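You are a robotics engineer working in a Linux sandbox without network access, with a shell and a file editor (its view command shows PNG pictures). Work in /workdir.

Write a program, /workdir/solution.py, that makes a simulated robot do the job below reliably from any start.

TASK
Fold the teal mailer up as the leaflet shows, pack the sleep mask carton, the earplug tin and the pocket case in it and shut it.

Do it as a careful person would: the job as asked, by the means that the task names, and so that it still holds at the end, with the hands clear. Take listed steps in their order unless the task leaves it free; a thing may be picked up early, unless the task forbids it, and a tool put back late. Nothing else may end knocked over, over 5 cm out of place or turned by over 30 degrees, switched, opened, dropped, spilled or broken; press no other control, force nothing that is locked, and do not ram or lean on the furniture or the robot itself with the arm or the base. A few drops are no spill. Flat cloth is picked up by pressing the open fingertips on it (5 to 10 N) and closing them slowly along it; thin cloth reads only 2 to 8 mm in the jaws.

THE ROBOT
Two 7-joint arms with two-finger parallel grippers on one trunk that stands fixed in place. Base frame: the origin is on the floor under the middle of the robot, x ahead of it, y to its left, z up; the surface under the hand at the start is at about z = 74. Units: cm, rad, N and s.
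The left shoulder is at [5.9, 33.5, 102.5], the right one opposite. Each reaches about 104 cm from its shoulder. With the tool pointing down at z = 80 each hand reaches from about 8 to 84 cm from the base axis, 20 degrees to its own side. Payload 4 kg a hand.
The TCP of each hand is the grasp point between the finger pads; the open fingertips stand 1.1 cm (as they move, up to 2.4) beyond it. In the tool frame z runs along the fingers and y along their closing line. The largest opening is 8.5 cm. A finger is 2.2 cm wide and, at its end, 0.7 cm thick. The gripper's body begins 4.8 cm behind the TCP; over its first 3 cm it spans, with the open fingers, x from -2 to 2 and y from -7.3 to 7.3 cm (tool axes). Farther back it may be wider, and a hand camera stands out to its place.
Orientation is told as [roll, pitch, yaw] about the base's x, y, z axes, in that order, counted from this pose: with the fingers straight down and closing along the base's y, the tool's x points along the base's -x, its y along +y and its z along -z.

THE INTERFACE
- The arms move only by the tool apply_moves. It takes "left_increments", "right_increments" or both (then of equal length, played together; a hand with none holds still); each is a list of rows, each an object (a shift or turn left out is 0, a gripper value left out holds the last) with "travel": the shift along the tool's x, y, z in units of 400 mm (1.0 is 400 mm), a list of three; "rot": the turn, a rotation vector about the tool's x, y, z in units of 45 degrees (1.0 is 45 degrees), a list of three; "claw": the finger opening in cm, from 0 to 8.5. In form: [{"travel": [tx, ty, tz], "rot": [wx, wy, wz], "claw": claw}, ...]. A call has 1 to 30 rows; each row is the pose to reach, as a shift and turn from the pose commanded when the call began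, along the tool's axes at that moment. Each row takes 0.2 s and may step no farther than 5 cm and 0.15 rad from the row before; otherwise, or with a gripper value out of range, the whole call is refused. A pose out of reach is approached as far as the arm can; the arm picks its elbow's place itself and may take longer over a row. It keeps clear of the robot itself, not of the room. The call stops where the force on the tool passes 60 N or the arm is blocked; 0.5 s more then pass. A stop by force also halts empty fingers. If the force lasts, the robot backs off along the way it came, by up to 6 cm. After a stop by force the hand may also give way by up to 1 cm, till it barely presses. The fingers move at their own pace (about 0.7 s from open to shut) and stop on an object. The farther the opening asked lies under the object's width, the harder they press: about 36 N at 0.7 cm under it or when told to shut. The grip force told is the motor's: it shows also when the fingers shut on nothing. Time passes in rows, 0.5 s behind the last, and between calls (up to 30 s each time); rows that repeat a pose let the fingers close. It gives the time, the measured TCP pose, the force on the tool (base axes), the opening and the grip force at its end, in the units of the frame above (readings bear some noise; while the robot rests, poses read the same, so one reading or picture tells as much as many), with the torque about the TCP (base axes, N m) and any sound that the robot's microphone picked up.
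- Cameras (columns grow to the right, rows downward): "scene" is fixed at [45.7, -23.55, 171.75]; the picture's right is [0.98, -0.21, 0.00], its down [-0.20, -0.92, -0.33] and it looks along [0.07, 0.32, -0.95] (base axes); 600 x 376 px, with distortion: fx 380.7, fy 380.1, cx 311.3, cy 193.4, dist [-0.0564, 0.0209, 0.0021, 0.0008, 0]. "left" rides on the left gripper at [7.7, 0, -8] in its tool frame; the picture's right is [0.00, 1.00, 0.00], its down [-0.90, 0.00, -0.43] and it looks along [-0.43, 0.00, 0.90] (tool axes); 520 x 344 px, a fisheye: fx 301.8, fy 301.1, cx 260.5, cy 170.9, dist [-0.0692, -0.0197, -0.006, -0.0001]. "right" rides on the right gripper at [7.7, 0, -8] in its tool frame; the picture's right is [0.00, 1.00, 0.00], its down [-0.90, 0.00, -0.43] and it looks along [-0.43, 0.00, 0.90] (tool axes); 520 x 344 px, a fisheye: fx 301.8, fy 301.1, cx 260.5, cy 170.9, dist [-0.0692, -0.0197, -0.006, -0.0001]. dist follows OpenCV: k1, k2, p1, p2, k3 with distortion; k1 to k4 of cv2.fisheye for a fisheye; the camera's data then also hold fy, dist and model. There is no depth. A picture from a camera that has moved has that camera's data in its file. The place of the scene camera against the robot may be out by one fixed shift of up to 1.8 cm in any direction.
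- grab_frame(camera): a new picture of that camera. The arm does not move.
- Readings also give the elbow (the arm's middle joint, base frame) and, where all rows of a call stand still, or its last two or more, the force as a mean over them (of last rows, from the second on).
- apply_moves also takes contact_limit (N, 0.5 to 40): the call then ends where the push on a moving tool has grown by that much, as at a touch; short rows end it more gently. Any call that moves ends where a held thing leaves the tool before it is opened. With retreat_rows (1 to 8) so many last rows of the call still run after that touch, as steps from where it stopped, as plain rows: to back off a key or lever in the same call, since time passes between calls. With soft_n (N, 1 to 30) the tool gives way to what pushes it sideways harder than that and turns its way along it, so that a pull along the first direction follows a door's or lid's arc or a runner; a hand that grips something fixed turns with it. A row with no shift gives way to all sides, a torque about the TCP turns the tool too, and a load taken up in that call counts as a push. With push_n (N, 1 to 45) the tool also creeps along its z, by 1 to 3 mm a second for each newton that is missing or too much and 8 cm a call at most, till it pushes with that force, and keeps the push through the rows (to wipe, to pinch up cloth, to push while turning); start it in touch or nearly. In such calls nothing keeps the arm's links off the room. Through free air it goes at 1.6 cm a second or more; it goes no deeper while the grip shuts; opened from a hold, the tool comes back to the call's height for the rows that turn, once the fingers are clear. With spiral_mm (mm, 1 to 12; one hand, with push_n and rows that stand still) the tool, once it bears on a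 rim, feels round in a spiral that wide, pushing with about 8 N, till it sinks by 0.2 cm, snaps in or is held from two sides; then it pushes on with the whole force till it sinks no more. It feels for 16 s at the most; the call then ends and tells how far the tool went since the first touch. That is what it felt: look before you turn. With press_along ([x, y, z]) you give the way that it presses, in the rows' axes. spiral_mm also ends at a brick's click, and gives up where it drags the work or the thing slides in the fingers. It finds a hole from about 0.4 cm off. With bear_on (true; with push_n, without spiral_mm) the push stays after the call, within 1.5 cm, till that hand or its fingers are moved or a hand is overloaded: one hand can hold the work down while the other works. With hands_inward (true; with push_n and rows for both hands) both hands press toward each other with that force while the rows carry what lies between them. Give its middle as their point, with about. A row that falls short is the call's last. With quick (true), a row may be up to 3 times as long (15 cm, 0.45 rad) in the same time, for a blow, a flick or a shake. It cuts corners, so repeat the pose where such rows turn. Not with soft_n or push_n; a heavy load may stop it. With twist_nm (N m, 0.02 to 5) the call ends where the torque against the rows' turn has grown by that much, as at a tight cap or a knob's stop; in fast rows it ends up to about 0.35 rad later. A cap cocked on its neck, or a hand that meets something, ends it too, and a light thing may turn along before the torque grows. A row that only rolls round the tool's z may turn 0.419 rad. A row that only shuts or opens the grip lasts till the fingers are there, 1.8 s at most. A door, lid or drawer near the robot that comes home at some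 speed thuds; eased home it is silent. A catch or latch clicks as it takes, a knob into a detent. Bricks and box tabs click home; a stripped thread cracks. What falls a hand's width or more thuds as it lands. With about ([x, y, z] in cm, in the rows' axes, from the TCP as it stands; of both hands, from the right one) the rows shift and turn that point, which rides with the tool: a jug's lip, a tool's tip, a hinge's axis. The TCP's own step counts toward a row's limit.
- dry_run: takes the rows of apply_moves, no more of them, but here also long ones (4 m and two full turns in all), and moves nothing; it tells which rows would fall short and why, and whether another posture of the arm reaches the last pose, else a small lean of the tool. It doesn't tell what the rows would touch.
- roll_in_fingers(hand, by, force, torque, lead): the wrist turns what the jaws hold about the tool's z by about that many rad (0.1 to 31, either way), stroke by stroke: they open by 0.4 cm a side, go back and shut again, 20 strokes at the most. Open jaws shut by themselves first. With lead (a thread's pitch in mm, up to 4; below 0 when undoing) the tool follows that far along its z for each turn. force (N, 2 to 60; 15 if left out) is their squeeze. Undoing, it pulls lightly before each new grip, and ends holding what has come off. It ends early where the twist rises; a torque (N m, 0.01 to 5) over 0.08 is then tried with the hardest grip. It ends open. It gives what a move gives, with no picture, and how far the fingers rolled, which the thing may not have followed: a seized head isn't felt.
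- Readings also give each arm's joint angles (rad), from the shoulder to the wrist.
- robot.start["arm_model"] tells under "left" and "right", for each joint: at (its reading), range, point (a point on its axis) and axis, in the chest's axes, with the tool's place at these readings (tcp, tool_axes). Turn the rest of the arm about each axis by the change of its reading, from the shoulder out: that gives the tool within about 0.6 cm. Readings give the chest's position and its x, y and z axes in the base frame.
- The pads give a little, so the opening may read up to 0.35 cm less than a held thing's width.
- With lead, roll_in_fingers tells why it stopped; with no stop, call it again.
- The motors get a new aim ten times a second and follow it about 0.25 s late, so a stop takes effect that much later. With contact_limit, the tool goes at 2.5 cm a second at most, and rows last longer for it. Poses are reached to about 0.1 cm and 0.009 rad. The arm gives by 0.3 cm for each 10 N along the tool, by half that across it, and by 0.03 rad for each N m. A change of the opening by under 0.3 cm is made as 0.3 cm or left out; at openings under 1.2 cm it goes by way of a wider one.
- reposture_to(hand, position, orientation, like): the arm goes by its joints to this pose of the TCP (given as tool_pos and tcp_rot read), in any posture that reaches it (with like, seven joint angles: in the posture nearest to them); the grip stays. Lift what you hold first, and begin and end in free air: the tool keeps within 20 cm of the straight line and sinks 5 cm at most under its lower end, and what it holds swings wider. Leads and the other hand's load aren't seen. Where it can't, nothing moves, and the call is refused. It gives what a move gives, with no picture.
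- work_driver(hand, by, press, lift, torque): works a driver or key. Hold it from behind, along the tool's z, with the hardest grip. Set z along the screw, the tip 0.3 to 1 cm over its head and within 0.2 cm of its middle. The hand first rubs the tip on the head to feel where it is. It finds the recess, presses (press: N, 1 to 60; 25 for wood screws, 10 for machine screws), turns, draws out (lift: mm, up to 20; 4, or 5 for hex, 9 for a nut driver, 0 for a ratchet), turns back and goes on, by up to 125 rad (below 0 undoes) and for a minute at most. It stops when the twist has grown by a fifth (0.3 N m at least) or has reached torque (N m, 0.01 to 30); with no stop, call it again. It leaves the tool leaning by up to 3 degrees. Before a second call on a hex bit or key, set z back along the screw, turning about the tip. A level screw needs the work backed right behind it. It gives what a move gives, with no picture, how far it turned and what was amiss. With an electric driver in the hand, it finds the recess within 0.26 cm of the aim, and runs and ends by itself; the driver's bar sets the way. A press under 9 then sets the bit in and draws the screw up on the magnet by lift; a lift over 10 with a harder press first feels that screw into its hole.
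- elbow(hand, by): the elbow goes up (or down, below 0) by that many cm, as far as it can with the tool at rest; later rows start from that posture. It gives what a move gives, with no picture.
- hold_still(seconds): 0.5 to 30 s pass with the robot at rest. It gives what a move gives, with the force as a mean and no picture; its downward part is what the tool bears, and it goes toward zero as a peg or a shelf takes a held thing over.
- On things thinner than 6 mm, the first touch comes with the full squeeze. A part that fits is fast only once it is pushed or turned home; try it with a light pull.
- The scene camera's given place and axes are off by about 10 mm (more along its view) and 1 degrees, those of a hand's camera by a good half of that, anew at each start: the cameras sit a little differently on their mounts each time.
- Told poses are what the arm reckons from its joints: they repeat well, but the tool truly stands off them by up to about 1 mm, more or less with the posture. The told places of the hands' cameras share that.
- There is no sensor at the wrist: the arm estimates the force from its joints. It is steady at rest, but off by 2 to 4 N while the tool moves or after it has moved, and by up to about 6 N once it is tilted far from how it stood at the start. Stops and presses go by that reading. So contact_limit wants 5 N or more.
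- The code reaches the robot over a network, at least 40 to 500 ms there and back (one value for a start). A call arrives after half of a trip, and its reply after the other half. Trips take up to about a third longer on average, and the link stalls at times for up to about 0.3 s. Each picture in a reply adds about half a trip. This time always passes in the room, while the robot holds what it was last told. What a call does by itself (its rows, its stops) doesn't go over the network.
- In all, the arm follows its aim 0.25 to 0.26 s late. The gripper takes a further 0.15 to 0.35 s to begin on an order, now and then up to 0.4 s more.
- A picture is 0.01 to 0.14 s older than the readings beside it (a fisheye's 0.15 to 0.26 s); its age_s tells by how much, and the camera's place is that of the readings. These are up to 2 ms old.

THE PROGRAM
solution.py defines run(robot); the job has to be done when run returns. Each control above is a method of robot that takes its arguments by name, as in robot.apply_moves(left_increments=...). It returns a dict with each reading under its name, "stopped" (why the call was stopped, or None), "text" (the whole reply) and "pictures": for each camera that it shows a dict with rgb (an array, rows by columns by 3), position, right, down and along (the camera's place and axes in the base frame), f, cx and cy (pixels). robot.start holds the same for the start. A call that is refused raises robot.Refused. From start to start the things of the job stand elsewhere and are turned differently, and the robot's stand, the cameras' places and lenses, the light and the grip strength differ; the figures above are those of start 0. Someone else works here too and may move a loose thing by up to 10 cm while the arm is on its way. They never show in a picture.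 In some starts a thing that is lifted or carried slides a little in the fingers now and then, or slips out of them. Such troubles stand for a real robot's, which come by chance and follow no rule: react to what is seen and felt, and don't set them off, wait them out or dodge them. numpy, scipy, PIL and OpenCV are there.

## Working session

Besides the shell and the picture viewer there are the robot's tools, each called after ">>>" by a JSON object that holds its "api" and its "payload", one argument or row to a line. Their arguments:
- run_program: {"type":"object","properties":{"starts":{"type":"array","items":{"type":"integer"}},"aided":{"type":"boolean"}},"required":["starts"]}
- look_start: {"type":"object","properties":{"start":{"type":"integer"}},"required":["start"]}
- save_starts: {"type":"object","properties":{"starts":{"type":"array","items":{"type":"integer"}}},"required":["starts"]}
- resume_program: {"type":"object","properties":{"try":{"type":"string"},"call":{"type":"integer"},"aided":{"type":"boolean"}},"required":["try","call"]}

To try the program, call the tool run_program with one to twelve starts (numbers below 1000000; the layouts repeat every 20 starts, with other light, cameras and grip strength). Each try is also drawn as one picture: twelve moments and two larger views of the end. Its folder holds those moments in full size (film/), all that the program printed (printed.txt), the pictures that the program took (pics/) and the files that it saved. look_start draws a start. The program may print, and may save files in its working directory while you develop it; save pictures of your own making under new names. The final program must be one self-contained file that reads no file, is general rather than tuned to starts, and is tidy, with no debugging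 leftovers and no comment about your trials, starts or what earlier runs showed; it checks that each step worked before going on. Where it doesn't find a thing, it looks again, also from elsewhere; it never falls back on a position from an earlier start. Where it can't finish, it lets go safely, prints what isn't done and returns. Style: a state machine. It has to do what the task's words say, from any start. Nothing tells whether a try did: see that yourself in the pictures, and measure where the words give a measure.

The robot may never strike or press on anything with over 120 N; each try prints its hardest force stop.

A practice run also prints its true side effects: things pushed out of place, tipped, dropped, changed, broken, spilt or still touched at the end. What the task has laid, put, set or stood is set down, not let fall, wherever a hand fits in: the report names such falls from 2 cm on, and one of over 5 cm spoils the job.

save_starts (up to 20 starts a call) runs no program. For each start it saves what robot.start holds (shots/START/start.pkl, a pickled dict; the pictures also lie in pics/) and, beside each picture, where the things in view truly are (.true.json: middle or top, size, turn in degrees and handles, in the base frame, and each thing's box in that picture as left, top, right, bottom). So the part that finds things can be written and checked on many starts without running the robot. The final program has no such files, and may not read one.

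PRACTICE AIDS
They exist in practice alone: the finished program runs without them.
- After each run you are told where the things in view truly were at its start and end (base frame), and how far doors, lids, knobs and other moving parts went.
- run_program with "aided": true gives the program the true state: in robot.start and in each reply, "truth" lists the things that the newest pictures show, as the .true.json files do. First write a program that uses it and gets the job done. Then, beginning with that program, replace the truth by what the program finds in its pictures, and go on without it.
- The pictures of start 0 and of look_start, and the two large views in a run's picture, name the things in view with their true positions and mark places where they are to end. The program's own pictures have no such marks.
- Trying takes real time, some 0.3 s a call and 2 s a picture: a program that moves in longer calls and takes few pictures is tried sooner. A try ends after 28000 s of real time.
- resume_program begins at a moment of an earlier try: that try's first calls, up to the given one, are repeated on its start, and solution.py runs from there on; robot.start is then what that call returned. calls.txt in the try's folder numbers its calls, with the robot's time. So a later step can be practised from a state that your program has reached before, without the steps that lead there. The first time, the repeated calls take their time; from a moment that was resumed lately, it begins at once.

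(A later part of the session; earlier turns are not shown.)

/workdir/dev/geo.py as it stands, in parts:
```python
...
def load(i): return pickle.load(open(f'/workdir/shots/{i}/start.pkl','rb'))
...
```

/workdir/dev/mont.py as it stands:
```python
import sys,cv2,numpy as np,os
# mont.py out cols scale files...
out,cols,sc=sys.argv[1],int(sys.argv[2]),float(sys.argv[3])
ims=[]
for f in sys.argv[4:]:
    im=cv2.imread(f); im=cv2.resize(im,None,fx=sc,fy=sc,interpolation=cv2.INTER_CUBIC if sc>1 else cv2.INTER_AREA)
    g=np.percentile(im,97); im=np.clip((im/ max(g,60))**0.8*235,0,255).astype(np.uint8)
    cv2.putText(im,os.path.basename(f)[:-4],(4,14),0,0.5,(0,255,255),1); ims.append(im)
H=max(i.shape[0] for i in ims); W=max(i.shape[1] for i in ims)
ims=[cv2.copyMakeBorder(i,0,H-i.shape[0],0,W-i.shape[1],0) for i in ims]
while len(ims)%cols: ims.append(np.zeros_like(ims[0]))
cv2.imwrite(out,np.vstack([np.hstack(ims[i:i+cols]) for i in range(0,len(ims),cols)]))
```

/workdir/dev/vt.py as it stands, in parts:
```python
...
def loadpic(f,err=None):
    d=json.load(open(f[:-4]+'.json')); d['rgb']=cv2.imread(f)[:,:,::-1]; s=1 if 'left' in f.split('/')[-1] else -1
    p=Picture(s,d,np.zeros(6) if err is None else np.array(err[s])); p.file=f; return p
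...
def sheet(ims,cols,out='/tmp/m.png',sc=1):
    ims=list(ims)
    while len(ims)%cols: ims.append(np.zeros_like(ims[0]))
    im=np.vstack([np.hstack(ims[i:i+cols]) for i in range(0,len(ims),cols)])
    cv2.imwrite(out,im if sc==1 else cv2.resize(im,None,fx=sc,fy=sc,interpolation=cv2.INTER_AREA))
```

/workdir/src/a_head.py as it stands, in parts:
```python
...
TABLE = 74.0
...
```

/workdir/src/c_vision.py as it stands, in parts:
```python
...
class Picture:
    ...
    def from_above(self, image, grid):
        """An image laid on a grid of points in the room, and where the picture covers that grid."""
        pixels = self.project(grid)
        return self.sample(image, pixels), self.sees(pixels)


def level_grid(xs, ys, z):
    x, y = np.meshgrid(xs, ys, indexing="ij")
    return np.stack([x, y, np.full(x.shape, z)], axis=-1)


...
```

```bash
cd /workdir && for r in 018 020 021 023 028 038 039 040 044 046 048 052; do f=$(ls -d runs/${r}_start*|head -1); echo "=== $f"; awk '/^def main/{p=1} p' $f/solution.py | head -60; done
```

```text
=== runs/018_start11
def main(robot):
    g=Rig(robot); g.setframe(); K=g.K
    g.both([K((0,5,18),ori(90),0),K((3,3,14),ori(180,20,10),0)],[K((-14.5,-10,14),R0,8.5)]); 
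    pin(g,L,2.5,2,ori(180,20,10),1.4,pre=(-0.6,0))
    walk(g,Rt,118)
    g.go(Rt,K((-10,-25,16),R0,0))
    lift(g,L,12); g.pic(L); g.setframe()
    # pinch
    def W(a,r,v,o,lv=0):
        c,s=cs(a); return K((-5.65-r*c,v,0.135+r*s),rot('y',a-90)@ori(270,0,lv),o)
    g.go(L,K((-5,4,14),ori(270),8.5),W(70,10,4,8.5),W(70,3,4,7)); g.pic(L)
    g.go(L,W(70,3,4,0)); g.st('pinch',[L]); g.pic('scene')
    for a in (90,115,130,137):
        a0=a-20
        g.go(L,*[W(x,3,4,0) for x in np.linspace(max(70,a0),a,4)]); g.st(f'a {a}',[L]); g.pic('scene')
    g.go(L,*[W(x,3,4,0) for x in np.linspace(130,75,7)]); g.st(f'back',[L]); g.pic('scene')
    p,R,_=W(75,3,4,0)
    g.go(L,(p+[0,0,8],R)); g.st('up',[L]); g.pic('scene');g.pic(Rt)
=== runs/020_start11
def main(robot):
    g=Rig(robot); setf(g,48.3,13.7,-94); K=g.K
    RS=ori(-90,0,-65)
    g.both([W(g,70,3,4,None,dz=20)],[K((5,-24,14),ori(-60,0,-30),0),K((15.2,-18,9),RS,0)]); g.pic('scene')
    g.go(Rt,K((15.2,-17,3.4),RS),K((15.2,-9.5,3.4),RS)); g.st('under'); g.pic('scene')
    g.go(L,W(g,70,3,4,None,dz=0.1),step=2); g.pic('scene')
    op=(0,0,1.1)
    g.go(L,W(g,70,3,4,8.5,dz=0.1),K((-6.3,3,3),ori(270,4),8.5,op)); g.pic('scene')
    g.go(L,K((-6.3,3,0.6),ori(270,4),8.5,op),K((-6.3,3,-0.6),ori(270,4),8.5,op),step=0.5); g.st('pin'); g.pic('scene')
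    def B(a,r=9.5):
        c,s=cs(a); return K((5.65+r*c+1.15*s,-9.5,0.135+r*s-1.15*c),RS)
    for a0,a1 in ((30,55),(60,85)):
        g.go(Rt,*[B(a) for a in np.linspace(a0,a1,4)]); g.st(f'a {a1}',[Rt]); g.pic('scene')
    g.go(Rt,*[B(a) for a in np.linspace(75,35,5)]); g.pic('scene')
    R2=ori(270,0,15)
    g.go(L,K((-6.3,3,2),ori(270,4),8.5,op),K((-6.3,3,8),ori(270,4),8.5,op),K((-4,18.5,8),R2,8.5,op),K((0,18.5,5),R2,8.5,op),K((0,18.5,1.5),R2,8.5,op))
    g.go(L,K((0,18.5,0.5),R2,8.5,op),K((0,18.5,-0.7),R2,8.5,op),step=0.5); g.st('pin'); g.pic('scene')
    for a0,a1 in ((40,100),(105,125),(128,137),(139,145)):
        g.go(Rt,*[B(a) for a in np.linspace(a0,a1,7)]); g.st(f'a {a1}',[Rt]); g.pic('scene')
    g.go(Rt,*[B(a) for a in np.linspace(135,55,9)],K((15,-18,8),RS)); g.pic('scene'); g.pic(Rt)
=== runs/021_start11
def main(robot):
    g=Rig(robot); setf(g,47.9,13.8,-95); K=g.K
    def B(a,r=9.5,v=-9.5,ln=65):
        c,s=cs(a); return K((5.65+r*c+1.15*s,v,0.135+r*s-1.15*c),ori(-90,0,-ln))
    state(g,'137')
    g.go(Rt,B(135,6,-5,35),step=1.5); state(g,'slid')
    for a in (143,149,154):
        g.go(Rt,B(a,6,-5,35),step=1); g.st(f'a {a}',[Rt]); state(g)
    g.go(Rt,B(135,6,-5,35),B(135),*[B(a) for a in np.linspace(125,55,8)],K((15,-18,8),ori(-90,0,-65)),step=2); state(g,'rest')
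=== runs/023_start11
def main(robot):
    g=Rig(robot); setf(g,47.8,13.8,-96); K=g.K
    g.cmd[L]=K((0,18.5,-0.7),ori(270,0,15),8.5,(0,0,1.1))[:2]
    g.go(L,K((0,18.5,1.5),ori(270,0,15),8.5,(0,0,1.1)),K((0,19,11),ori(270,0,15),8.5),W(g,80,11,4.5,6,30))
    state(g); g.setframe()
    g.go(L,W(g,78,3,4.5,6,30),W(g,78,3,4.5,0,30)); g.go(L,W(g,90,2.9,4.5,0,30)); g.st('pinch',[L]); state(g); g.setframe()
    ear(g,Rt,1,-1,165,u0=6.0)
    ear(g,Rt,-1,-1,160)
    raise_side(g,Rt,L,-1)
    roll_side(g,Rt,-1)
=== runs/028_start11
def main(robot):
    g=Rig(robot); setf(g,48.5,14.4,-94); K=g.K
    unpinch(g,Rt,80,20,4.5)
    g.both([K((0,20,16),ori(180,0,30),5),K((-6,10,16),ori(270,0,15),5)],[K((-4,-22,22),ori(-180,0,-30),6),K((-2,-26,18),ori(-90,0,-30),5)])
    state(g); g.setframe()
    pinch_front(g,L); g.setframe()
    roll_half(g,Rt,-1)
    unpinch(g,L); state(g,'let go')
    press_ears(g,L,1)
    roll_end(g,Rt,-1)
=== runs/038_start11
def main(robot):
    g=Rig(robot); setf(g,48.7,15.0,-94); K=g.K
    g.both([K((-4,14,20),ori(240,0,20),0),K((0,24,16),ori(180,0,30),0),K((0,26,12),ori(90,0,50),0)],[K((-3,-12,18),ori(-60,0,-10),0),K((-6,-10,18),ori(-270,0,-20),5)])
    state(g); g.setframe()
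    pinch_front(g,Rt,88); g.setframe()
    raise_side(g,L,Rt,1)
    roll_half(g,L,1)
    unpinch(g,Rt); state(g,'let go')
    g.go(L,TT(g,1,4.7,5),TT(g,1,4.7,3.5),step=1); g.st('3.5'); state(g)
    g.go(L,K((0,8.48-0.8,2.2),ori(0),3,(0,0,tiplen(3))),step=1); g.st('o3'); state(g)
    close_roll(g,L,1,-0.5)
=== runs/039_start11
def main(robot):
    g=Rig(robot); setf(g,48.7,15.2,-94); K=g.K; h=L; side=1
    def C(o,z): return K((0,side*(8.97-max(o,0.9)/2),z),ori(0),o,(0,0,tiplen(max(o,1))))
    for o,z in ((2.4,2.3),(1.9,2.35),(1.5,2.3),(1.2,2.1),(0,1.9),(0,1.6)):
        g.go(h,C(o,z),step=0.1); g.st(f'{o} {z}',[h]); state(g,cams=('scene',h))
    g.go(h,K((0,side*8.5,2.2),ori(0),3)); state(g,'open',cams=('scene',h))
=== runs/040_start11
def main(robot):
    g=Rig(robot); setf(g,48.7,15.2,-94); K=g.K; h=L; side=1; u=-0.5
    g.only=('liw','lwt')
    g.go(h,K((u,side*8.5,8),ori(0),3),K((u,side*8.2,8),ori(0),0)); 
    g.go(h,K((u,side*8.2,5.5),ori(0),0),step=0.3); g.st('press',[h]); state(g,cams=('scene',h))
    g.go(h,K((u,side*8.2,11),ori(0),0)); state(g,'off')
    g.only=('l','llw','rlw','tf','bw')
    g.both([K((-4,16,22),ori(0),0),K((0,26,20),ori(90,0,50),0)],[K((-5,-10,30),ori(-270,0,-25),5)])
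    pinch_lid(g,Rt)
    wing(g,L,1,168)
    g.go(L,K((2,20,28),ori(180,0,40),5))
    unpinch_lid(g,Rt)
    g.both([K((5,13,29),ori(270,0,25),5)],[K((2,-20,28),ori(-180,0,-40),0),K((6,-26,20),ori(-90,0,-50),0)]); state(g); g.setframe()
    pinch_lid(g,L)
    wing(g,Rt,-1,168)
    unpinch_lid(g,L); state(g)
=== runs/044_start11
def main(robot):
    g=Rig(robot); setf(g,48.7,15.2,-94); K=g.K
    g.only=('riw','rwt','fw')
    g.both([K((-4,16,22),ori(0),0),K((0,26,20),ori(90,0,50),0)],[K((-6,-10,16),ori(0,0,-10),0),K((-1,-8.2,9),ori(0),0)])
    for z in (5.5,4.8):
        g.go(Rt,K((-1,-8.2,z),ori(0),0),step=0.3); g.st('press',[Rt]); state(g,cams=('scene',Rt))
    g.go(Rt,K((-1,-8.2,11),ori(0),0)); state(g,'off')
    g.only=('l','llw','rlw','tf','bw')
    g.go(Rt,K((-4,-12,27),ori(-40,0,-15),5),K((0,-12,29),ori(-90,0,-25),5))
    pinch_lid(g,Rt)
    wing(g,L,1,168)
    g.go(L,K((2,20,28),ori(90,0,40),5))
    unpinch_lid(g,Rt)
    g.both([K((5,13,29),ori(90,0,25),5)],[K((4,-22,28),ori(-90,0,-40),0),K((6,-26,20),ori(-90,0,-50),0)]); state(g); g.setframe()
    pinch_lid(g,L)
    wing(g,Rt,-1,168)
    unpinch_lid(g,L); state(g)
=== runs/046_start11
def main(robot):
    g=Rig(robot); setf(g,48.6,15.1,-94); K=g.K
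    g.only=('l','llw','rlw','tf')
    g.both([K((6,22,22),ori(140,0,45),0)],[K((6,-22,22),ori(-90,0,-75),4),K((6,-22,22),ori(-180,0,-85),4),TK(g,0,0,v=-14,o=4)])
    hold_roll(g,L,1)
    g.go(Rt,TK(g,0,0,o=4)); g.go(Rt,TK(g,0,0,o=0)); g.st('pinch',[Rt]); state(g)
    p0=(0,0)
    for p1 in ((42,15),(80,10),(42,45),(42,97),(42,52)):
        g.go(Rt,*[TK(g,*x) for x in np.linspace(p0,p1,8)[1:]]); p0=p1; g.st(f'{p1}'); state(g)
    log(g.last['right_joint angles'])
    g.go(Rt,TK(g,42,52,o=4)); g.go(Rt,TK(g,42,52,o=4),TK(g,42,52,v=-11,o=4)); state(g,'rest')
    g.go(Rt,CG(g,32,40,1.5,-11),CG(g,32,40,1.5)); state(g,'cage')
    p0=(32,40)
    for p1 in ((42,52),(46,80),(50,108),(69,107)):
        g.go(Rt,*[CG(g,*x) for x in np.linspace(p0,p1,7)[1:]]); p0=p1; g.st(f'{p1}'); state(g)
=== runs/048_start11
def main(robot):
    g=Rig(robot); setf(g,48.7,15.0,-93); K=g.K
    g.only=('l','llw','rlw','tf')
    p,R=g.cmd[L]; g.go(L,(p-[0,0,0.5],R),step=0.3)
    g.go(Rt,TK(g,42,52,v=-18,o=4),K((-5,-18,24),ori(-90,0,-60),8),K((-4,-4,23),ori(-90,0,-20),8),CG(g,43,51,4.8,3),CG(g,43,51,4.8,0.3,0.3)); g.st('at'); state(g)
    p0=(43,51,4.8,0,0.4)
    for p1 in ((58,68,4.8,0,0.4),(58,82,4.8,0,0.6),(51,95,4.8,0,0.6),(45,111,4.8,0,0),(60,110,4.4,0,0),(70,105,3.2,0,0)):
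        g.go(Rt,*[CG(g,*x) for x in np.linspace(p0,p1,7)[1:]]); p0=p1; g.st(f'{p1[:2]}'); state(g)
    def Bp(phi,dz=0):
        c,s=cs(phi); B=np.array([5.65-7.65*s+0.135*c,6.435+7.65*c+0.135*s+dz]); return cage(g,B+[-6,0.3],B)
    g.go(Rt,Bp(70)); state(g,'open')
    for a in (78,85,90,93):
        g.go(Rt,Bp(a),step=0.4); g.st(f'{a}',[Rt]); state(g)
    g.go(Rt,Bp(90,8),step=0.6); state(g,'free')
    lift(g,L,6); robot.hold_still(seconds=20); state(g,'20s')
=== runs/052_start5
def main(robot):
    g=Rig(robot); state(g); g.setframe(); K=g.K
    def P(side,z,a=0,du=0,dv=0):
        q=rot('z',a)@np.array([8.5*side,10.8*side,z])+[du,dv,0]
        p=g.c+g.M@q; R=ori(0,-8*(side<0),-8*(side<0))
        return (p-R[:,2]*2.4,R,0)
    g.both([P(1,10),P(1,1.2)],[P(-1,10),P(-1,1.2)]); g.both([P(1,-0.2)],[P(-1,-0.1)],step=0.3); g.st('press'); state(g,cams=('scene',))
    def arc(a0,a1,z,**kw):
        A=np.linspace(a0,a1,9)[1:]
        g.both([P(1,z,a,**kw) for a in A],[P(-1,z+.1,a,**kw) for a in A]); g.st(f'{a1}'); state(g,cams=('scene',))
    arc(0,-20,-0.2)
    g.both([P(1,-0.7,-20)],[P(-1,-0.6,-20)],step=0.3)
    arc(-20,-40,-0.7)
    g.both([P(1,0.05,-40)],[P(-1,0.15,-40)],step=0.3)
    arc(-40,-60,0.05)
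    g.both([P(1,-0.2,-60)],[P(-1,-0.1,-60)],step=0.3)
    g.both([P(1,-0.2,-60,6,0)],[P(-1,-0.1,-60,6,0)],step=1); g.st('shift'); state(g,cams=('scene',))
    g.both([P(1,10,-60,6,0)],[P(-1,10,-60,6,0)]); state(g)
```

View /workdir/start0/pics/000_scene.png

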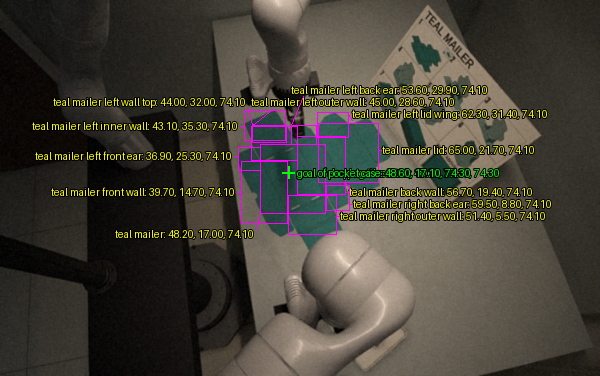

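```bash
cd /workdir && ls runs | tr '\n' ' '; ls runs/053_start0 runs/053_start0/pics; cat runs/053_start0/truth.json | python3 -c "
import json,sys
T=json.load(sys.stdin)
for k,v in T.items(): print(k,{a:b for a,b in v.items() if a not in ('name','box')})"; cat dev/lg; ls dev
```

```text
002_start0 003_start0 004_start11 005_start11 006_start11 007_start11 008_start11 009_start11 010_start11 011_start11 012_start11 013_start11 014_start11 015_start11 016_start11 017_start11 018_start11 019_start11 020_start11 021_start11 022_start11 023_start11 024_start11 025_start11 026_start11 027_start11 028_start11 029_start11 030_start11 031_start11 032_start11 033_start11 034_start11 035_start11 036_start11 037_start11 038_start11 039_start11 040_start11 041_start11 042_start11 043_start11 044_start11 045_start11 046_start11 047_start11 048_start11 049_start11 050_start5 051_start5 052_start5 053_start0 053_start15 053_start4 053_start6 runs/053_start0:
calls.txt
film
film.png
log.txt
pics
printed.txt
solution.py
truth.json

runs/053_start0/pics:
000_left.json
000_left.png
000_right.json
000_right.png
000_scene.json
000_scene.png
007_left.json
007_left.png
008_right.json
008_right.png
012_left.json
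012_left.png
015_left.json
015_left.png
017_left.json
017_left.png
021_right.json
021_right.png
024_right.json
024_right.png
026_right.json
026_right.png
teal mailer {'centre': [48.2, 17.0, 74.1], 'size': [17.6, 11.3, 0.3], 'yaw': -74.0, 'tilt': 0, 'foot_top_z': [74.0, 74.3]}
sleep mask carton {'centre': [53.4, -15.0, 75.3], 'size': [9.5, 4.8, 1.8], 'yaw': 28.0, 'tilt': 0, 'foot_top_z': [74.4, 76.2]}
teal mailer inside {'top': [48.6, 17.1, 74.3], 'size': [13.2, 8.6], 'yaw': -74.0}
earplug tin {'centre': [56.7, -21.7, 75.3], 'size': [5.3, 5.3, 1.8], 'yaw': 16.0, 'tilt': 0, 'foot_top_z': [74.4, 76.2]}
pocket case {'centre': [60.1, -27.8, 75.3], 'size': [3.5, 3.5, 1.8], 'yaw': 32.0, 'tilt': 0, 'foot_top_z': [74.4, 76.2]}
teal mailer left front ear {'centre': [36.9, 25.3, 74.1], 'handles': [[36.7, 27.3, 74.1]], 'moves': 'turns', 'axis': [0.96, 0.27, 0.0], 'pivot': [37.3, 22.8, 74.1], 'now': -0.0, 'shut_open': [90.0, 0.0]}
teal mailer left wall top {'centre': [44.0, 32.0, 74.1], 'moves': 'turns', 'axis': [0.96, 0.27, 0.0], 'pivot': [44.1, 31.6, 74.1], 'now': 0.0, 'shut_open': [90.0, 0.0]}
teal mailer left outer wall {'centre': [45.0, 28.6, 74.1], 'moves': 'turns', 'axis': [0.96, 0.27, 0.0], 'pivot': [45.8, 25.5, 74.1], 'now': -0.0, 'shut_open': [90.0, 0.0]}
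teal mailer left inner wall {'centre': [43.1, 35.3, 74.1], 'handles': [[42.5, 37.5, 74.1]], 'moves': 'turns', 'axis': [0.96, 0.27, 0.0], 'pivot': [43.9, 32.3, 74.1], 'now': 0.0, 'shut_open': [90.0, 0.0]}
teal mailer front wall {'centre': [39.7, 14.7, 74.1], 'moves': 'turns', 'axis': [-0.27, 0.96, 0.0], 'pivot': [42.7, 15.5, 74.1], 'now': 0.0, 'shut_open': [90.0, 0.0]}
teal mailer left back ear {'centre': [53.6, 29.9, 74.1], 'handles': [[52.7, 31.7, 74.1]], 'moves': 'turns', 'axis': [0.96, 0.27, 0.0], 'pivot': [54.4, 27.6, 74.1], 'now': 0.0, 'shut_open': [90.0, 0.0]}
order tray {'centre': [56.5, -21.3, 74.5], 'size': [14.0, 24.0, 1.1], 'yaw': 26.0, 'tilt': 0, 'foot_top_z': [74.0, 75.1]}
teal mailer back wall {'centre': [56.7, 19.4, 74.1], 'moves': 'turns', 'axis': [0.27, -0.96, 0.0], 'pivot': [53.6, 18.5, 74.1], 'now': -0.0, 'shut_open': [90.0, 0.0]}
teal mailer right front ear {'centre': [42.8, 4.1, 74.1], 'handles': [[43.7, 2.4, 74.1]], 'moves': 'turns', 'axis': [-0.96, -0.27, 0.0], 'pivot': [41.9, 6.5, 74.1], 'now': -0.0, 'shut_open': [90.0, 0.0]}
teal mailer right back ear {'centre': [59.5, 8.8, 74.1], 'handles': [[59.6, 6.8, 74.1]], 'moves': 'turns', 'axis': [-0.96, -0.27, 0.0], 'pivot': [59.0, 11.2, 74.1], 'now': 0.0, 'shut_open': [90.0, 0.0]}
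teal mailer right outer wall {'centre': [51.4, 5.5, 74.1], 'moves': 'turns', 'axis': [-0.96, -0.27, 0.0], 'pivot': [50.5, 8.5, 74.1], 'now': -0.0, 'shut_open': [90.0, 0.0]}
teal mailer lid {'centre': [65.0, 21.7, 74.1], 'moves': 'turns', 'axis': [0.27, -0.96, 0.0], 'pivot': [59.7, 20.2, 74.1], 'now': -0.0, 'shut_open': [90.0, 0.0]}
teal mailer right wall top {'centre': [52.3, 2.1, 74.1], 'moves': 'turns', 'axis': [-0.96, -0.27, 0.0], 'pivot': [52.2, 2.5, 74.1], 'now': 0.0, 'shut_open': [90.0, 0.0]}
teal mailer left lid wing {'centre': [62.3, 31.4, 74.1], 'handles': [[62.8, 33.9, 74.1]], 'moves': 'turns', 'axis': [0.96, 0.27, 0.0], 'pivot': [62.8, 29.1, 74.1], 'now': 0.0, 'shut_open': [90.0, 0.0]}
teal mailer right lid wing {'centre': [67.7, 12.1, 74.1], 'handles': [[69.4, 10.2, 74.1]], 'moves': 'turns', 'axis': [-0.96, -0.27, 0.0], 'pivot': [66.9, 14.2, 74.1], 'now': 0.0, 'shut_open': [90.0, 0.0]}
teal mailer right inner wall {'centre': [53.2, -1.2, 74.1], 'handles': [[53.8, -3.4, 74.1]], 'moves': 'turns', 'axis': [-0.96, -0.27, 0.0], 'pivot': [52.4, 1.8, 74.1], 'now': 0.0, 'shut_open': [90.0, 0.0]}
#!/bin/bash
cd /workdir; for D in $(ls -d runs/* | tail -${1:-1}); do echo $D; cat $D/log.txt; tail -${2:-5} $D/printed.txt 2>/dev/null | cut -c1-250; done; date
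exp.py
feas.py
geo.py
kin.py
lg
lib0.py
lib1.py
mont.py
rect.py
survey.py
t1.py
t2.py
t3.py
t_side.py
vt.py
```

```bash
cd /workdir && ls tmp pics | head -40; ls runs/003_start0/pics | head -40
```

```text
pics:

tmp:
a.png
b.png
m.png
sc0.png
sc1.png
000_left.json
000_left.png
000_right.json
000_right.png
000_scene.json
000_scene.png
004_left.json
004_left.png
007_left.json
007_left.png
009_left.json
009_left.png
011_left.json
011_left.png
014_left.json
014_left.png
017_left.json
017_left.png
020_left.json
020_left.png
022_left.json
022_left.png
024_left.json
024_left.png
```

```bash
cd /workdir && python3 dev/mont.py /tmp/m.png 3 0.8 runs/003_start0/pics/0{04,07,09,11,14,17,20,22,24}_left.png
```

```text
(no output)
```

View /tmp/m.png

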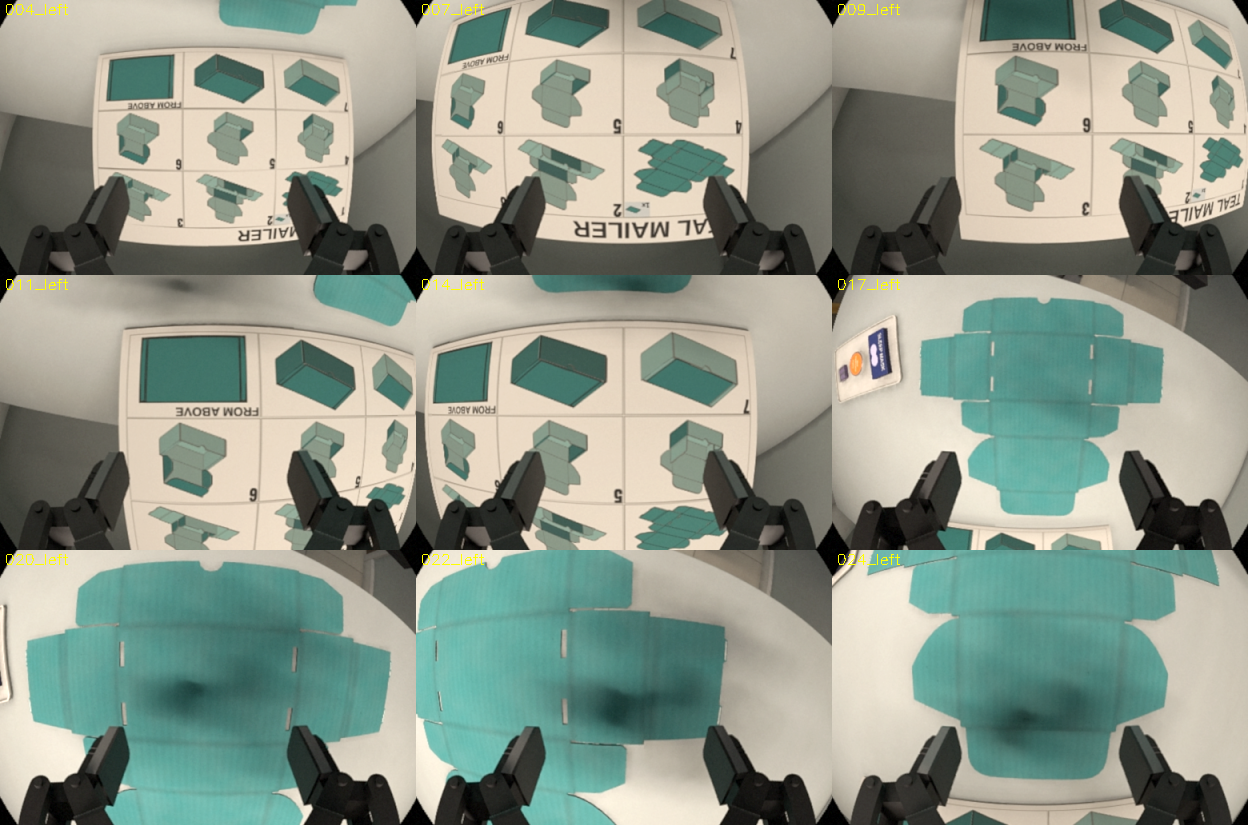

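```bash
cd /workdir && cat dev/t3.py | head -30; sed -n 1,40p dev/geo.py; cat > dev/t4.py <<'E'
exec(open('/workdir/dev/vt.py').read())
rows=[]
for s in (0,4,6,15):
    ims=[]
    for f in sorted(glob.glob(f'/workdir/runs/053_start{s}/pics/0*_[lr]*.png'))[2:]:
        p=loadpic(f); g=level_grid(np.arange(5,85,0.4),np.arange(-45,75,0.8),TABLE)
        im,ok=p.from_above(p.rgb,g); ims.append((np.clip(im/p.white*220,0,255)*ok[...,None]).astype('u1')[::-1,::-1,::-1])
    rows+=ims
sheet(rows,8)
E
python3 dev/t4.py
```

```text
from vt import *
ims=[]
for i in range(20):
    T={t['name']:t for c in ('scene','left','right') for t in json.load(open(f'/workdir/shots/{i}/pics/000_{c}.true.json'))['things']}
    if not all(n in T for n in('earplug tin','pocket case')): continue
    p=loadpic(f'/workdir/shots/{i}/pics/000_right.png'); c=np.array(T['earplug tin']['centre']); d=np.array(T['pocket case']['centre'])-c
    F=Frame(c[0],c[1],np.degrees(np.arctan2(d[1],d[0])))
    im,ok=p.from_above(p.rgb,F.world(level_grid(np.arange(-8,8,.1),np.arange(-14,14,.1),2.2)[...,[1,0,2]]))
    im=np.clip(im[:,:,::-1]*ok[...,None],0,255).astype('u1').copy(); cv2.putText(im,str(i),(4,14),0,0.5,(0,255,255),1); ims.append(im)
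sheet(ims,5)
import numpy as np, cv2, pickle, json
def rays(p, uv):
    uv=np.asarray(uv,float).reshape(-1,1,2)
    K=np.array([[p['f'],0,p['cx']],[0,p.get('fy',p['f']),p['cy']],[0,0,1.]])
    D=np.array(p['dist'],float)
    n=(cv2.fisheye.undistortPoints(uv,K,D) if p['model']=='fisheye' else cv2.undistortPoints(uv,K,D)).reshape(-1,2)
    return n[:,:1]*np.array(p['right'])+n[:,1:]*np.array(p['down'])+np.array(p['along'])
def onplane(p,uv,z):
    d=rays(p,uv); o=np.array(p['position'])
    return o+d*((z-o[2])/d[:,2])[:,None]
def project(p,P):
    P=np.asarray(P,float).reshape(-1,3)-np.array(p['position'])
    c=np.stack([P@np.array(p['right']),P@np.array(p['down']),P@np.array(p['along'])],1)
    k=p['dist']
    if p['model']=='fisheye':
        r=np.hypot(c[:,0],c[:,1])+1e-9; t=np.arctan2(r,c[:,2])
        td=t*(1+k[0]*t**2+k[1]*t**4+k[2]*t**6+k[3]*t**8)
        x=c[:,0]/r*td; y=c[:,1]/r*td
    else:
        a=c[:,0]/c[:,2]; b=c[:,1]/c[:,2]; r2=a*a+b*b
        s=1+k[0]*r2+k[1]*r2**2+k[4]*r2**3
        x=a*s+2*k[2]*a*b+k[3]*(r2+2*a*a); y=b*s+k[2]*(r2+2*b*b)+2*k[3]*a*b
    return np.stack([x*p['f']+p['cx'],y*p.get('fy',p['f'])+p['cy']],1)
def load(i): return pickle.load(open(f'/workdir/shots/{i}/start.pkl','rb'))
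def truth(i,c='scene'): return {x['name']:x for x in json.load(open(f'/workdir/shots/{i}/pics/000_{c}.true.json'))['things']}
def loadpic(path):
    p=json.load(open(path.replace('.png','.json'))); p['rgb']=cv2.imread(path)[:,:,::-1].copy(); return p
```

View /tmp/m.png

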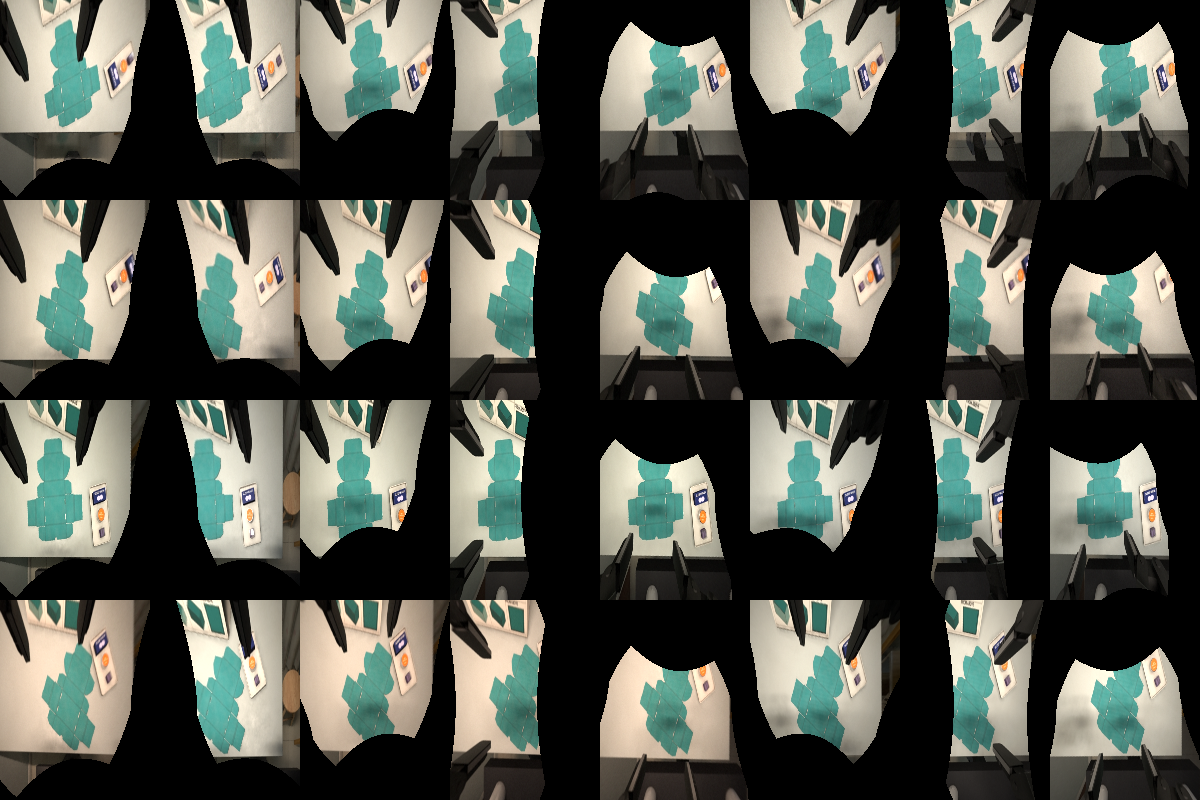

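```bash
cd /workdir && head -12 runs/023_start11/log.txt | cut -c1-170; echo; head -8 runs/020_start11/log.txt | cut -c1-170; echo; cat runs/021_start11/log.txt | cut -c1-170; echo; cat runs/039_start11/log.txt | cut -c1-170; echo; tail -32 runs/038_start11/log.txt | cut -c1-150; sed -n 1,6p runs/053_start0/calls.txt | cut -c1-200
```

```text
    [47.8, 13.8, 74.2] -96.0 0 bw 66, fw 73, lbe -4, rbe -4, rlw 13 ?l
pinch      |l [-5.22  4.15  3.02] F[-0.7 -2.   0.3] o0.27
    [48.4, 14.0, 74.2] -94.0 0 bw 68, fw 90, lbe -4, rbe -4, rlw 12 ?l
e 45       |r [  4.11 -11.55   2.91] F[-0.9 -0.9 -1.3] o0.0
    [48.4, 14.1, 74.2] -94.0 0 bw 78, fw 90, rbe 47, rlw 12 ?l
e 90       |r [ 2.44 -9.01  2.97] F[ 0.1 -0.8 -0.3] o0.0
    [48.4, 14.1, 74.2] -94.0 0 bw 82, fw 90, rbe 90, rlw 12 ?l
e 125      |r [ 2.6  -7.05  2.96] F[-2.1 -0.3 -0.3] o0.0
    [48.5, 14.1, 74.2] -94.0 0 bw 81, fw 90, rbe 120, rlw 12 ?l
e 165      |r [ 4.21 -5.18  2.98] F[-4.6 -0.1  0.2] o0.0
    [48.5, 14.2, 74.2] -93.0 0 bw 70, fw 89, rbe 150, rlw 12 
   rest [48.4, 14.1, 74.2] -94.0 0 bw 70, fw 90, rbe 80, rlw 12 ?l

    scene [47.7, 13.6, 91.1] -94.0 29 fw 41, lfe -1, rfe -1
under      |l [-6.65  4.01 22.96] F[-1.3 -2.3 -0.1] o0.27 |r [15.2  -9.46  3.38] F[-3.   0.7 -0.1] o0.0
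    scene [47.7, 13.6, 91.1] -94.0 29 fw 41, lfe -1, rfe -1
    scene [48.4, 13.6, 75.6] -93.0 15 fw 84, lfe -1, low 2, rfe -1, rlw 3, row 1
    scene [48.4, 13.7, 75.7] -93.0 13 fw 74, lfe -1, low 1, rfe -1, rlw 3, row 1
pin        |l [-5.6   2.88 -1.06] F[ 2.5  0.4 14.1] o8.63 |r [15.17 -9.51  3.3 ] F[-3.5  1.  -3.7] o0.0
    scene [48.6, 13.7, 74.3] -93.0 1 bw 19, fw 74, lfe -1, low 1, l 3, rfe -1, rlw 24, row 1
a 55       |r [12.06 -9.54  7.28] F[-0.2 -0.9 -2.9] o0.0

   137 [47.8, 13.9, 75.3] -95.0 5 rlw 26 ?fw,bw,l
   slid [47.8, 13.8, 74.2] -96.0 0 bw 132, rlw 13 ?fw
a 143      |r [ 1.7  -4.93  4.84] F[0.6 2.7 3.8] o0.0
    [47.8, 13.8, 74.2] -96.0 0 bw 138, lbe -4, rbe -4, rlw 13 ?fw
a 149      |r [ 1.47 -4.91  4.61] F[2.8 2.9 5.7] o0.0
    [47.8, 13.8, 74.1] -96.0 0 bw 141, lbe -10, rbe -10, rlw 13 ?fw
a 154      |r [ 1.24 -4.91  4.35] F[2.3 2.4 8.4] o0.0
    [47.8, 13.8, 74.1] -96.0 0 bw 144, lbe -17, rbe -17, rlw 13 ?fw
   rest [47.8, 13.8, 74.2] -96.0 0 lbe -4, rbe -4, rlw 13 ?fw,bw,l

2.4 2.3    |l [0.01 7.68 2.17] F[-1.5 -1.5  2.8] o2.47
    [48.6, 15.2, 74.1] -94.0 0 bw 89, fw 88, lbe 90, lfe 90, liw 60, low 90, lwt 99, rfe 90, rwt 80 
1.9 2.35   |l [-0.02  7.99  2.23] F[-1.1 -1.8  0.5] o2.32
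    [48.6, 15.3, 74.2] -94.0 0 bw 89, fw 88, lbe 89, lfe 89, liw 65, low 89, lwt 97, rfe 90, rwt 80 
1.5 2.3    |l [-0.03  8.12  2.26] F[-0.2 -2.4  2.4] o2.17
    [48.7, 15.4, 74.1] -94.0 0 bw 89, fw 88, lbe 89, lfe 89, liw 74, low 89, lwt 90, rfe 90, rwt 80 
1.2 2.1    |l [-0.01  8.18  2.29] F[-1.4 -3.9  7.2] o1.98
    [48.7, 15.3, 74.1] -94.0 0 bw 89, fw 88, lbe 89, lfe 89, liw 82, low 89, lwt 84, rfe 90, rwt 80 
0 1.9      |l [0.   8.25 2.32] F[-1.2 -3.7 11.1] o1.79
    [48.7, 15.3, 74.1] -94.0 0 bw 89, fw 88, lbe 89, lfe 89, liw 89, low 89, lwt 80, rfe 90, rwt 80 
0 1.6      |l [0.04 8.35 2.28] F[-3.4 -2.6 18.8] o1.52
    [48.7, 15.1, 74.1] -94.0 0 bw 89, fw 88, lbe 90, lfe 90, liw 105, low 90, lwt 75, rfe 90, rwt 80 
   open [48.7, 15.2, 74.1] -94.0 0 bw 89, fw 88, lbe 90, lfe 90, liw 99, low 90, lwt 80, rfe 90, rwt 80 

   under [48.6, 14.9, 80.6] -94.0 0 bw 91, fw 90, lfe 85, rbe 90, riw 99, rlw 8, row 90, rwt 81 
   down [48.7, 15.0, 74.2] -94.0 0 bw 91, fw 90, lbe 82, lfe 85, liw 5, low 15, lwt 6, rbe 90, riw 99, row 90, rwt 81 
   60 [48.6, 15.0, 74.2] -94.0 0 fw 90, lbe 86, lfe 87, liw 5, low 56, lwt 6, rbe 90, riw 99, row 90, rwt 81 ?bw,l
top        |l [-0.02  7.5  10.95] F[-1.9 -1.   0.9] o0.0 |r [-5.67 -3.4   3.12] F[-1.4 -1.1  1.4] o0.27
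   102 [48.7, 14.9, 74.2] -94.0 0 fw 90, lbe 90, lfe 90, liw 9, low 90, lwt 10, rbe 90, riw 99, row 90, rwt 81 ?bw,l
   rest [48.6, 15.0, 74.2] -94.0 0 bw 89, fw 90, lfe 86, rbe 90, riw 99, rlw 8, row 90, rwt 81 
   up [48.7, 15.0, 74.2] -94.0 0 fw 90, lbe 89, lfe 89, liw 3, low 82, lwt 4, rbe 90, rfe 90, riw 99, row 90, rwt 81 ?bw,l
half       |l [0.02 7.46 6.18] F[-1.1 -0.7  1.7] o5.05
    [48.7, 14.9, 74.2] -94.0 0 fw 90, lbe 90, lfe 90, liw 11, low 90, lwt 82, rfe 90, riw 99, row 90, rwt 81 ?bw,l
   let go [48.6, 15.0, 74.1] -94.0 0 bw 89, fw 88, lbe 90, lfe 90, liw 9, low 90, lwt 84, rfe 90, rwt 80 
3.5        |l [0.   7.44 3.22] F[-0.6 -2.4  2.4] o5.09 |r [-6.13 -5.32 13.1 ] F[-3.9  1.1 -1.8] o3.99
    [48.6, 15.1, 74.1] -94.0 0 bw 89, fw 88, lbe 90, lfe 90, liw 32, low 90, lwt 100, rfe 90, riw 99, rlw 8, rwt 80 
o3         |l [0.06 7.67 2.3 ] F[-0.8  1.1  3.2] o3.04 |r [-6.13 -5.32 13.1 ] F[-3.6  1.3 -1.7] o3.99
    [48.7, 15.2, 74.1] -94.0 0 bw 89, fw 88, lfe 90, liw 52, low 90, lwt 100, riw 99, rlw 8, rwt 80 
2.5 1.75   |l [-0.51  7.64  1.96] F[ 0.1 -1.5  3.5] o2.58
    [48.2, 15.0, 74.1] -94.0 0 bw 89, fw 88, lfe 90, liw 60, low 90, lwt 99, riw 99, rlw 8, rwt 80 
2.1 1.45   |l [-0.51  7.7   1.94] F[-2.  -2.3 10.2] o2.47
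    [48.2, 15.0, 74.1] -94.0 0 bw 89, fw 88, lfe 90, liw 62, low 89, lwt 98, riw 99, rlw 8, rwt 80 
1.7 1.15   |l [-0.5   7.73  1.94] F[-3.2 -3.5 14.3] o2.36
    [48.2, 14.9, 74.1] -94.0 0 bw 89, fw 88, lfe 89, liw 67, low 89, lwt 95, riw 99, rlw 8, rwt 80 
1.3 0.85   |l [-0.49  7.8   1.95] F[-5.5 -4.3 21.4] o2.24
    [48.3, 14.9, 74.1] -94.0 0 bw 89, fw 88, lfe 89, liw 74, low 89, lwt 90, riw 99, rlw 8, rwt 80 
0 0.6      |l [-0.48  7.84  1.95] F[-6.1 -6.7 26.8] o2.2
    [48.3, 15.0, 74.1] -94.0 0 bw 89, fw 88, lfe 89, liw 76, low 89, lwt 89, riw 99, rlw 8, rwt 80 
   open [48.4, 16.0, 74.2] -94.0 0 bw 89, fw 88, lfe 89, liw 69, low 89, lwt 88, riw 99, rlw 8, rwt 80 
6.5        |l [-0.46  8.18  6.52] F[ 0.3 -2.   0.6] o2.09
    [48.4, 16.0, 76.5] -94.0 15 bw 89, fw 88, lfe 89, liw 79, low 89, lwt 87, rfe 90, riw 99, rlw 8, rwt 80 
6.0        |l [-0.51  8.16  6.05] F[-0.5 -0.9  1.6] o2.05
    [48.4, 15.9, 76.2] -94.0 14 bw 89, fw 88, lfe 89, liw 80, low 89, lwt 86, rfe 90, rlw 8, rwt 80 
5.5        |l [-0.43  8.13  5.54] F[-1.  -1.2  1.7] o1.98
    [48.4, 15.7, 75.9] -94.0 12 bw 89, fw 88, lfe 89, liw 82, low 89, lwt 85, rfe 90, rlw 8, rwt 80 
   off [48.4, 15.7, 81.2] -94.0 13 bw 89, fw 88, lfe 89, liw 89, low 89, lwt 80, rfe 90, riw 99, row 90, rwt 80 ?l
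1 1.0 s apply_moves
2 3.7 s reposture_to
3 4.8 s apply_moves
4 8.2 s reposture_to
5 11.4 s apply_moves
6 11.6 s grab_frame
```

```bash
cd /workdir && cat > src/d_things.py <<'E'
# ---------------------------------------------------------------- the table and the three things

def find_table_edge(pictures):
    """The x at which the dark floor gives way to the bright table top, or None."""
    xs = np.arange(6, 50, 0.25)
    grid = level_grid(xs, np.arange(-25, 50, 1.0), TABLE)
    votes = np.zeros(len(xs) - 4)
    for picture in pictures:
        light, seen = picture.from_above(picture.light, grid)
        plain = seen & (picture.from_above(picture.teal, grid)[0] < 0.3)
        step = (light[4:] > 1.4 * light[:-4]) & (light[4:] > 0.45 * picture.white)
        votes += np.sum(step & plain[4:] & plain[:-4], axis=1)
    votes = np.convolve(votes, [1, 2, 3, 2, 1], "same") / 9
    return xs[votes.argmax() + 2] if votes.max() > 40 else None


E
cat > dev/t4.py <<'E'
exec(open('/workdir/dev/vt.py').read()); exec(open('/workdir/src/d_things.py').read())
for s in (0,4,6,15):
    P=[loadpic(f) for f in sorted(glob.glob(f'/workdir/runs/053_start{s}/pics/0*_[lr]*.png'))[2:]]
    print(s,find_table_edge(P),[find_table_edge([p]) for p in P])
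E
python3 dev/t4.py; python3 - <<'E'
import json
for i in range(20):
    T={t['name']:t for c in ('scene','left','right') for t in json.load(open(f'/workdir/shots/{i}/pics/000_{c}.true.json'))['things']}
    print(i,*[f"{n[:5]} {T[n]['centre'][0]:.0f},{T[n]['centre'][1]:.0f},{T[n]['yaw']+(90 if n[0]=='t' else 0):.0f}" for n in ('teal mailer','order tray','sleep mask carton','pocket case') if n in T])
E
```

```text
0 32.25 [np.float64(32.0), np.float64(31.75), None, None, np.float64(32.5), None, None, np.float64(32.5)]
4 22.75 [None, None, None, None, np.float64(22.5), None, None, np.float64(23.25)]
6 22.0 [np.float64(22.0), np.float64(21.5), None, None, np.float64(22.25), None, None, np.float64(22.75)]
15 22.5 [np.float64(23.5), np.float64(22.25), None, None, np.float64(21.25), None, None, np.float64(22.5)]
0 teal  48,17,16 sleep 53,-15,28 pocke 60,-28,32
1 teal  39,25,44 order 37,-16,-132 sleep 43,-20,-130 pocke 32,-11,-126
2 teal  37,26,-13 sleep 59,-21,-166 pocke 56,-6,-162
3 teal  54,21,19 order 60,-17,171 sleep 59,-24,173 pocke 61,-9,177
4 teal  36,23,-17 order 54,-22,-154 sleep 57,-28,-152 pocke 50,-15,-148
5 teal  47,19,73 order 58,-26,-22 sleep 60,-19,-20 pocke 55,-33,-16
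6 teal  41,30,4 order 39,-6,-80 sleep 46,-4,-78 pocke 32,-7,-74
7 teal  43,23,-50 order 58,-20,-7 sleep 59,-14,-5 pocke 58,-28,-1
8 teal  37,20,-27 order 48,-15,109 sleep 42,-17,111 pocke 55,-12,115
9 teal  40,24,-27 order 47,-14,-13 sleep 48,-7,-11 pocke 46,-21,-7
10 teal  52,24,35 sleep 54,-9,-114 pocke 41,-3,-110
11 teal  48,14,-4 order 57,-18,146 sleep 53,-24,148 pocke 61,-12,152
12 teal  40,24,-28 order 56,-10,-96 sleep 63,-11,-94 pocke 49,-10,-90
13 teal  44,33,2 order 45,-12,108 sleep 38,-14,110 pocke 52,-10,114
14 teal  50,10,42 order 56,-28,62 sleep 50,-24,64 pocke 63,-31,68
15 teal  39,20,-28 order 59,-7,-64 sleep 65,-4,-62 pocke 52,-11,-58
16 teal  40,10,44 order 39,-17,-117 sleep 45,-20,-115 pocke 32,-14,-111
17 teal  44,22,-22 order 53,-10,104 sleep 46,-12,106 pocke 60,-8,110
18 teal  37,19,-25 sleep 46,-19,102 pocke 60,-16,106
19 teal  42,18,-27 order 46,-20,-112 sleep 52,-22,-110 pocke 39,-17,-106
```

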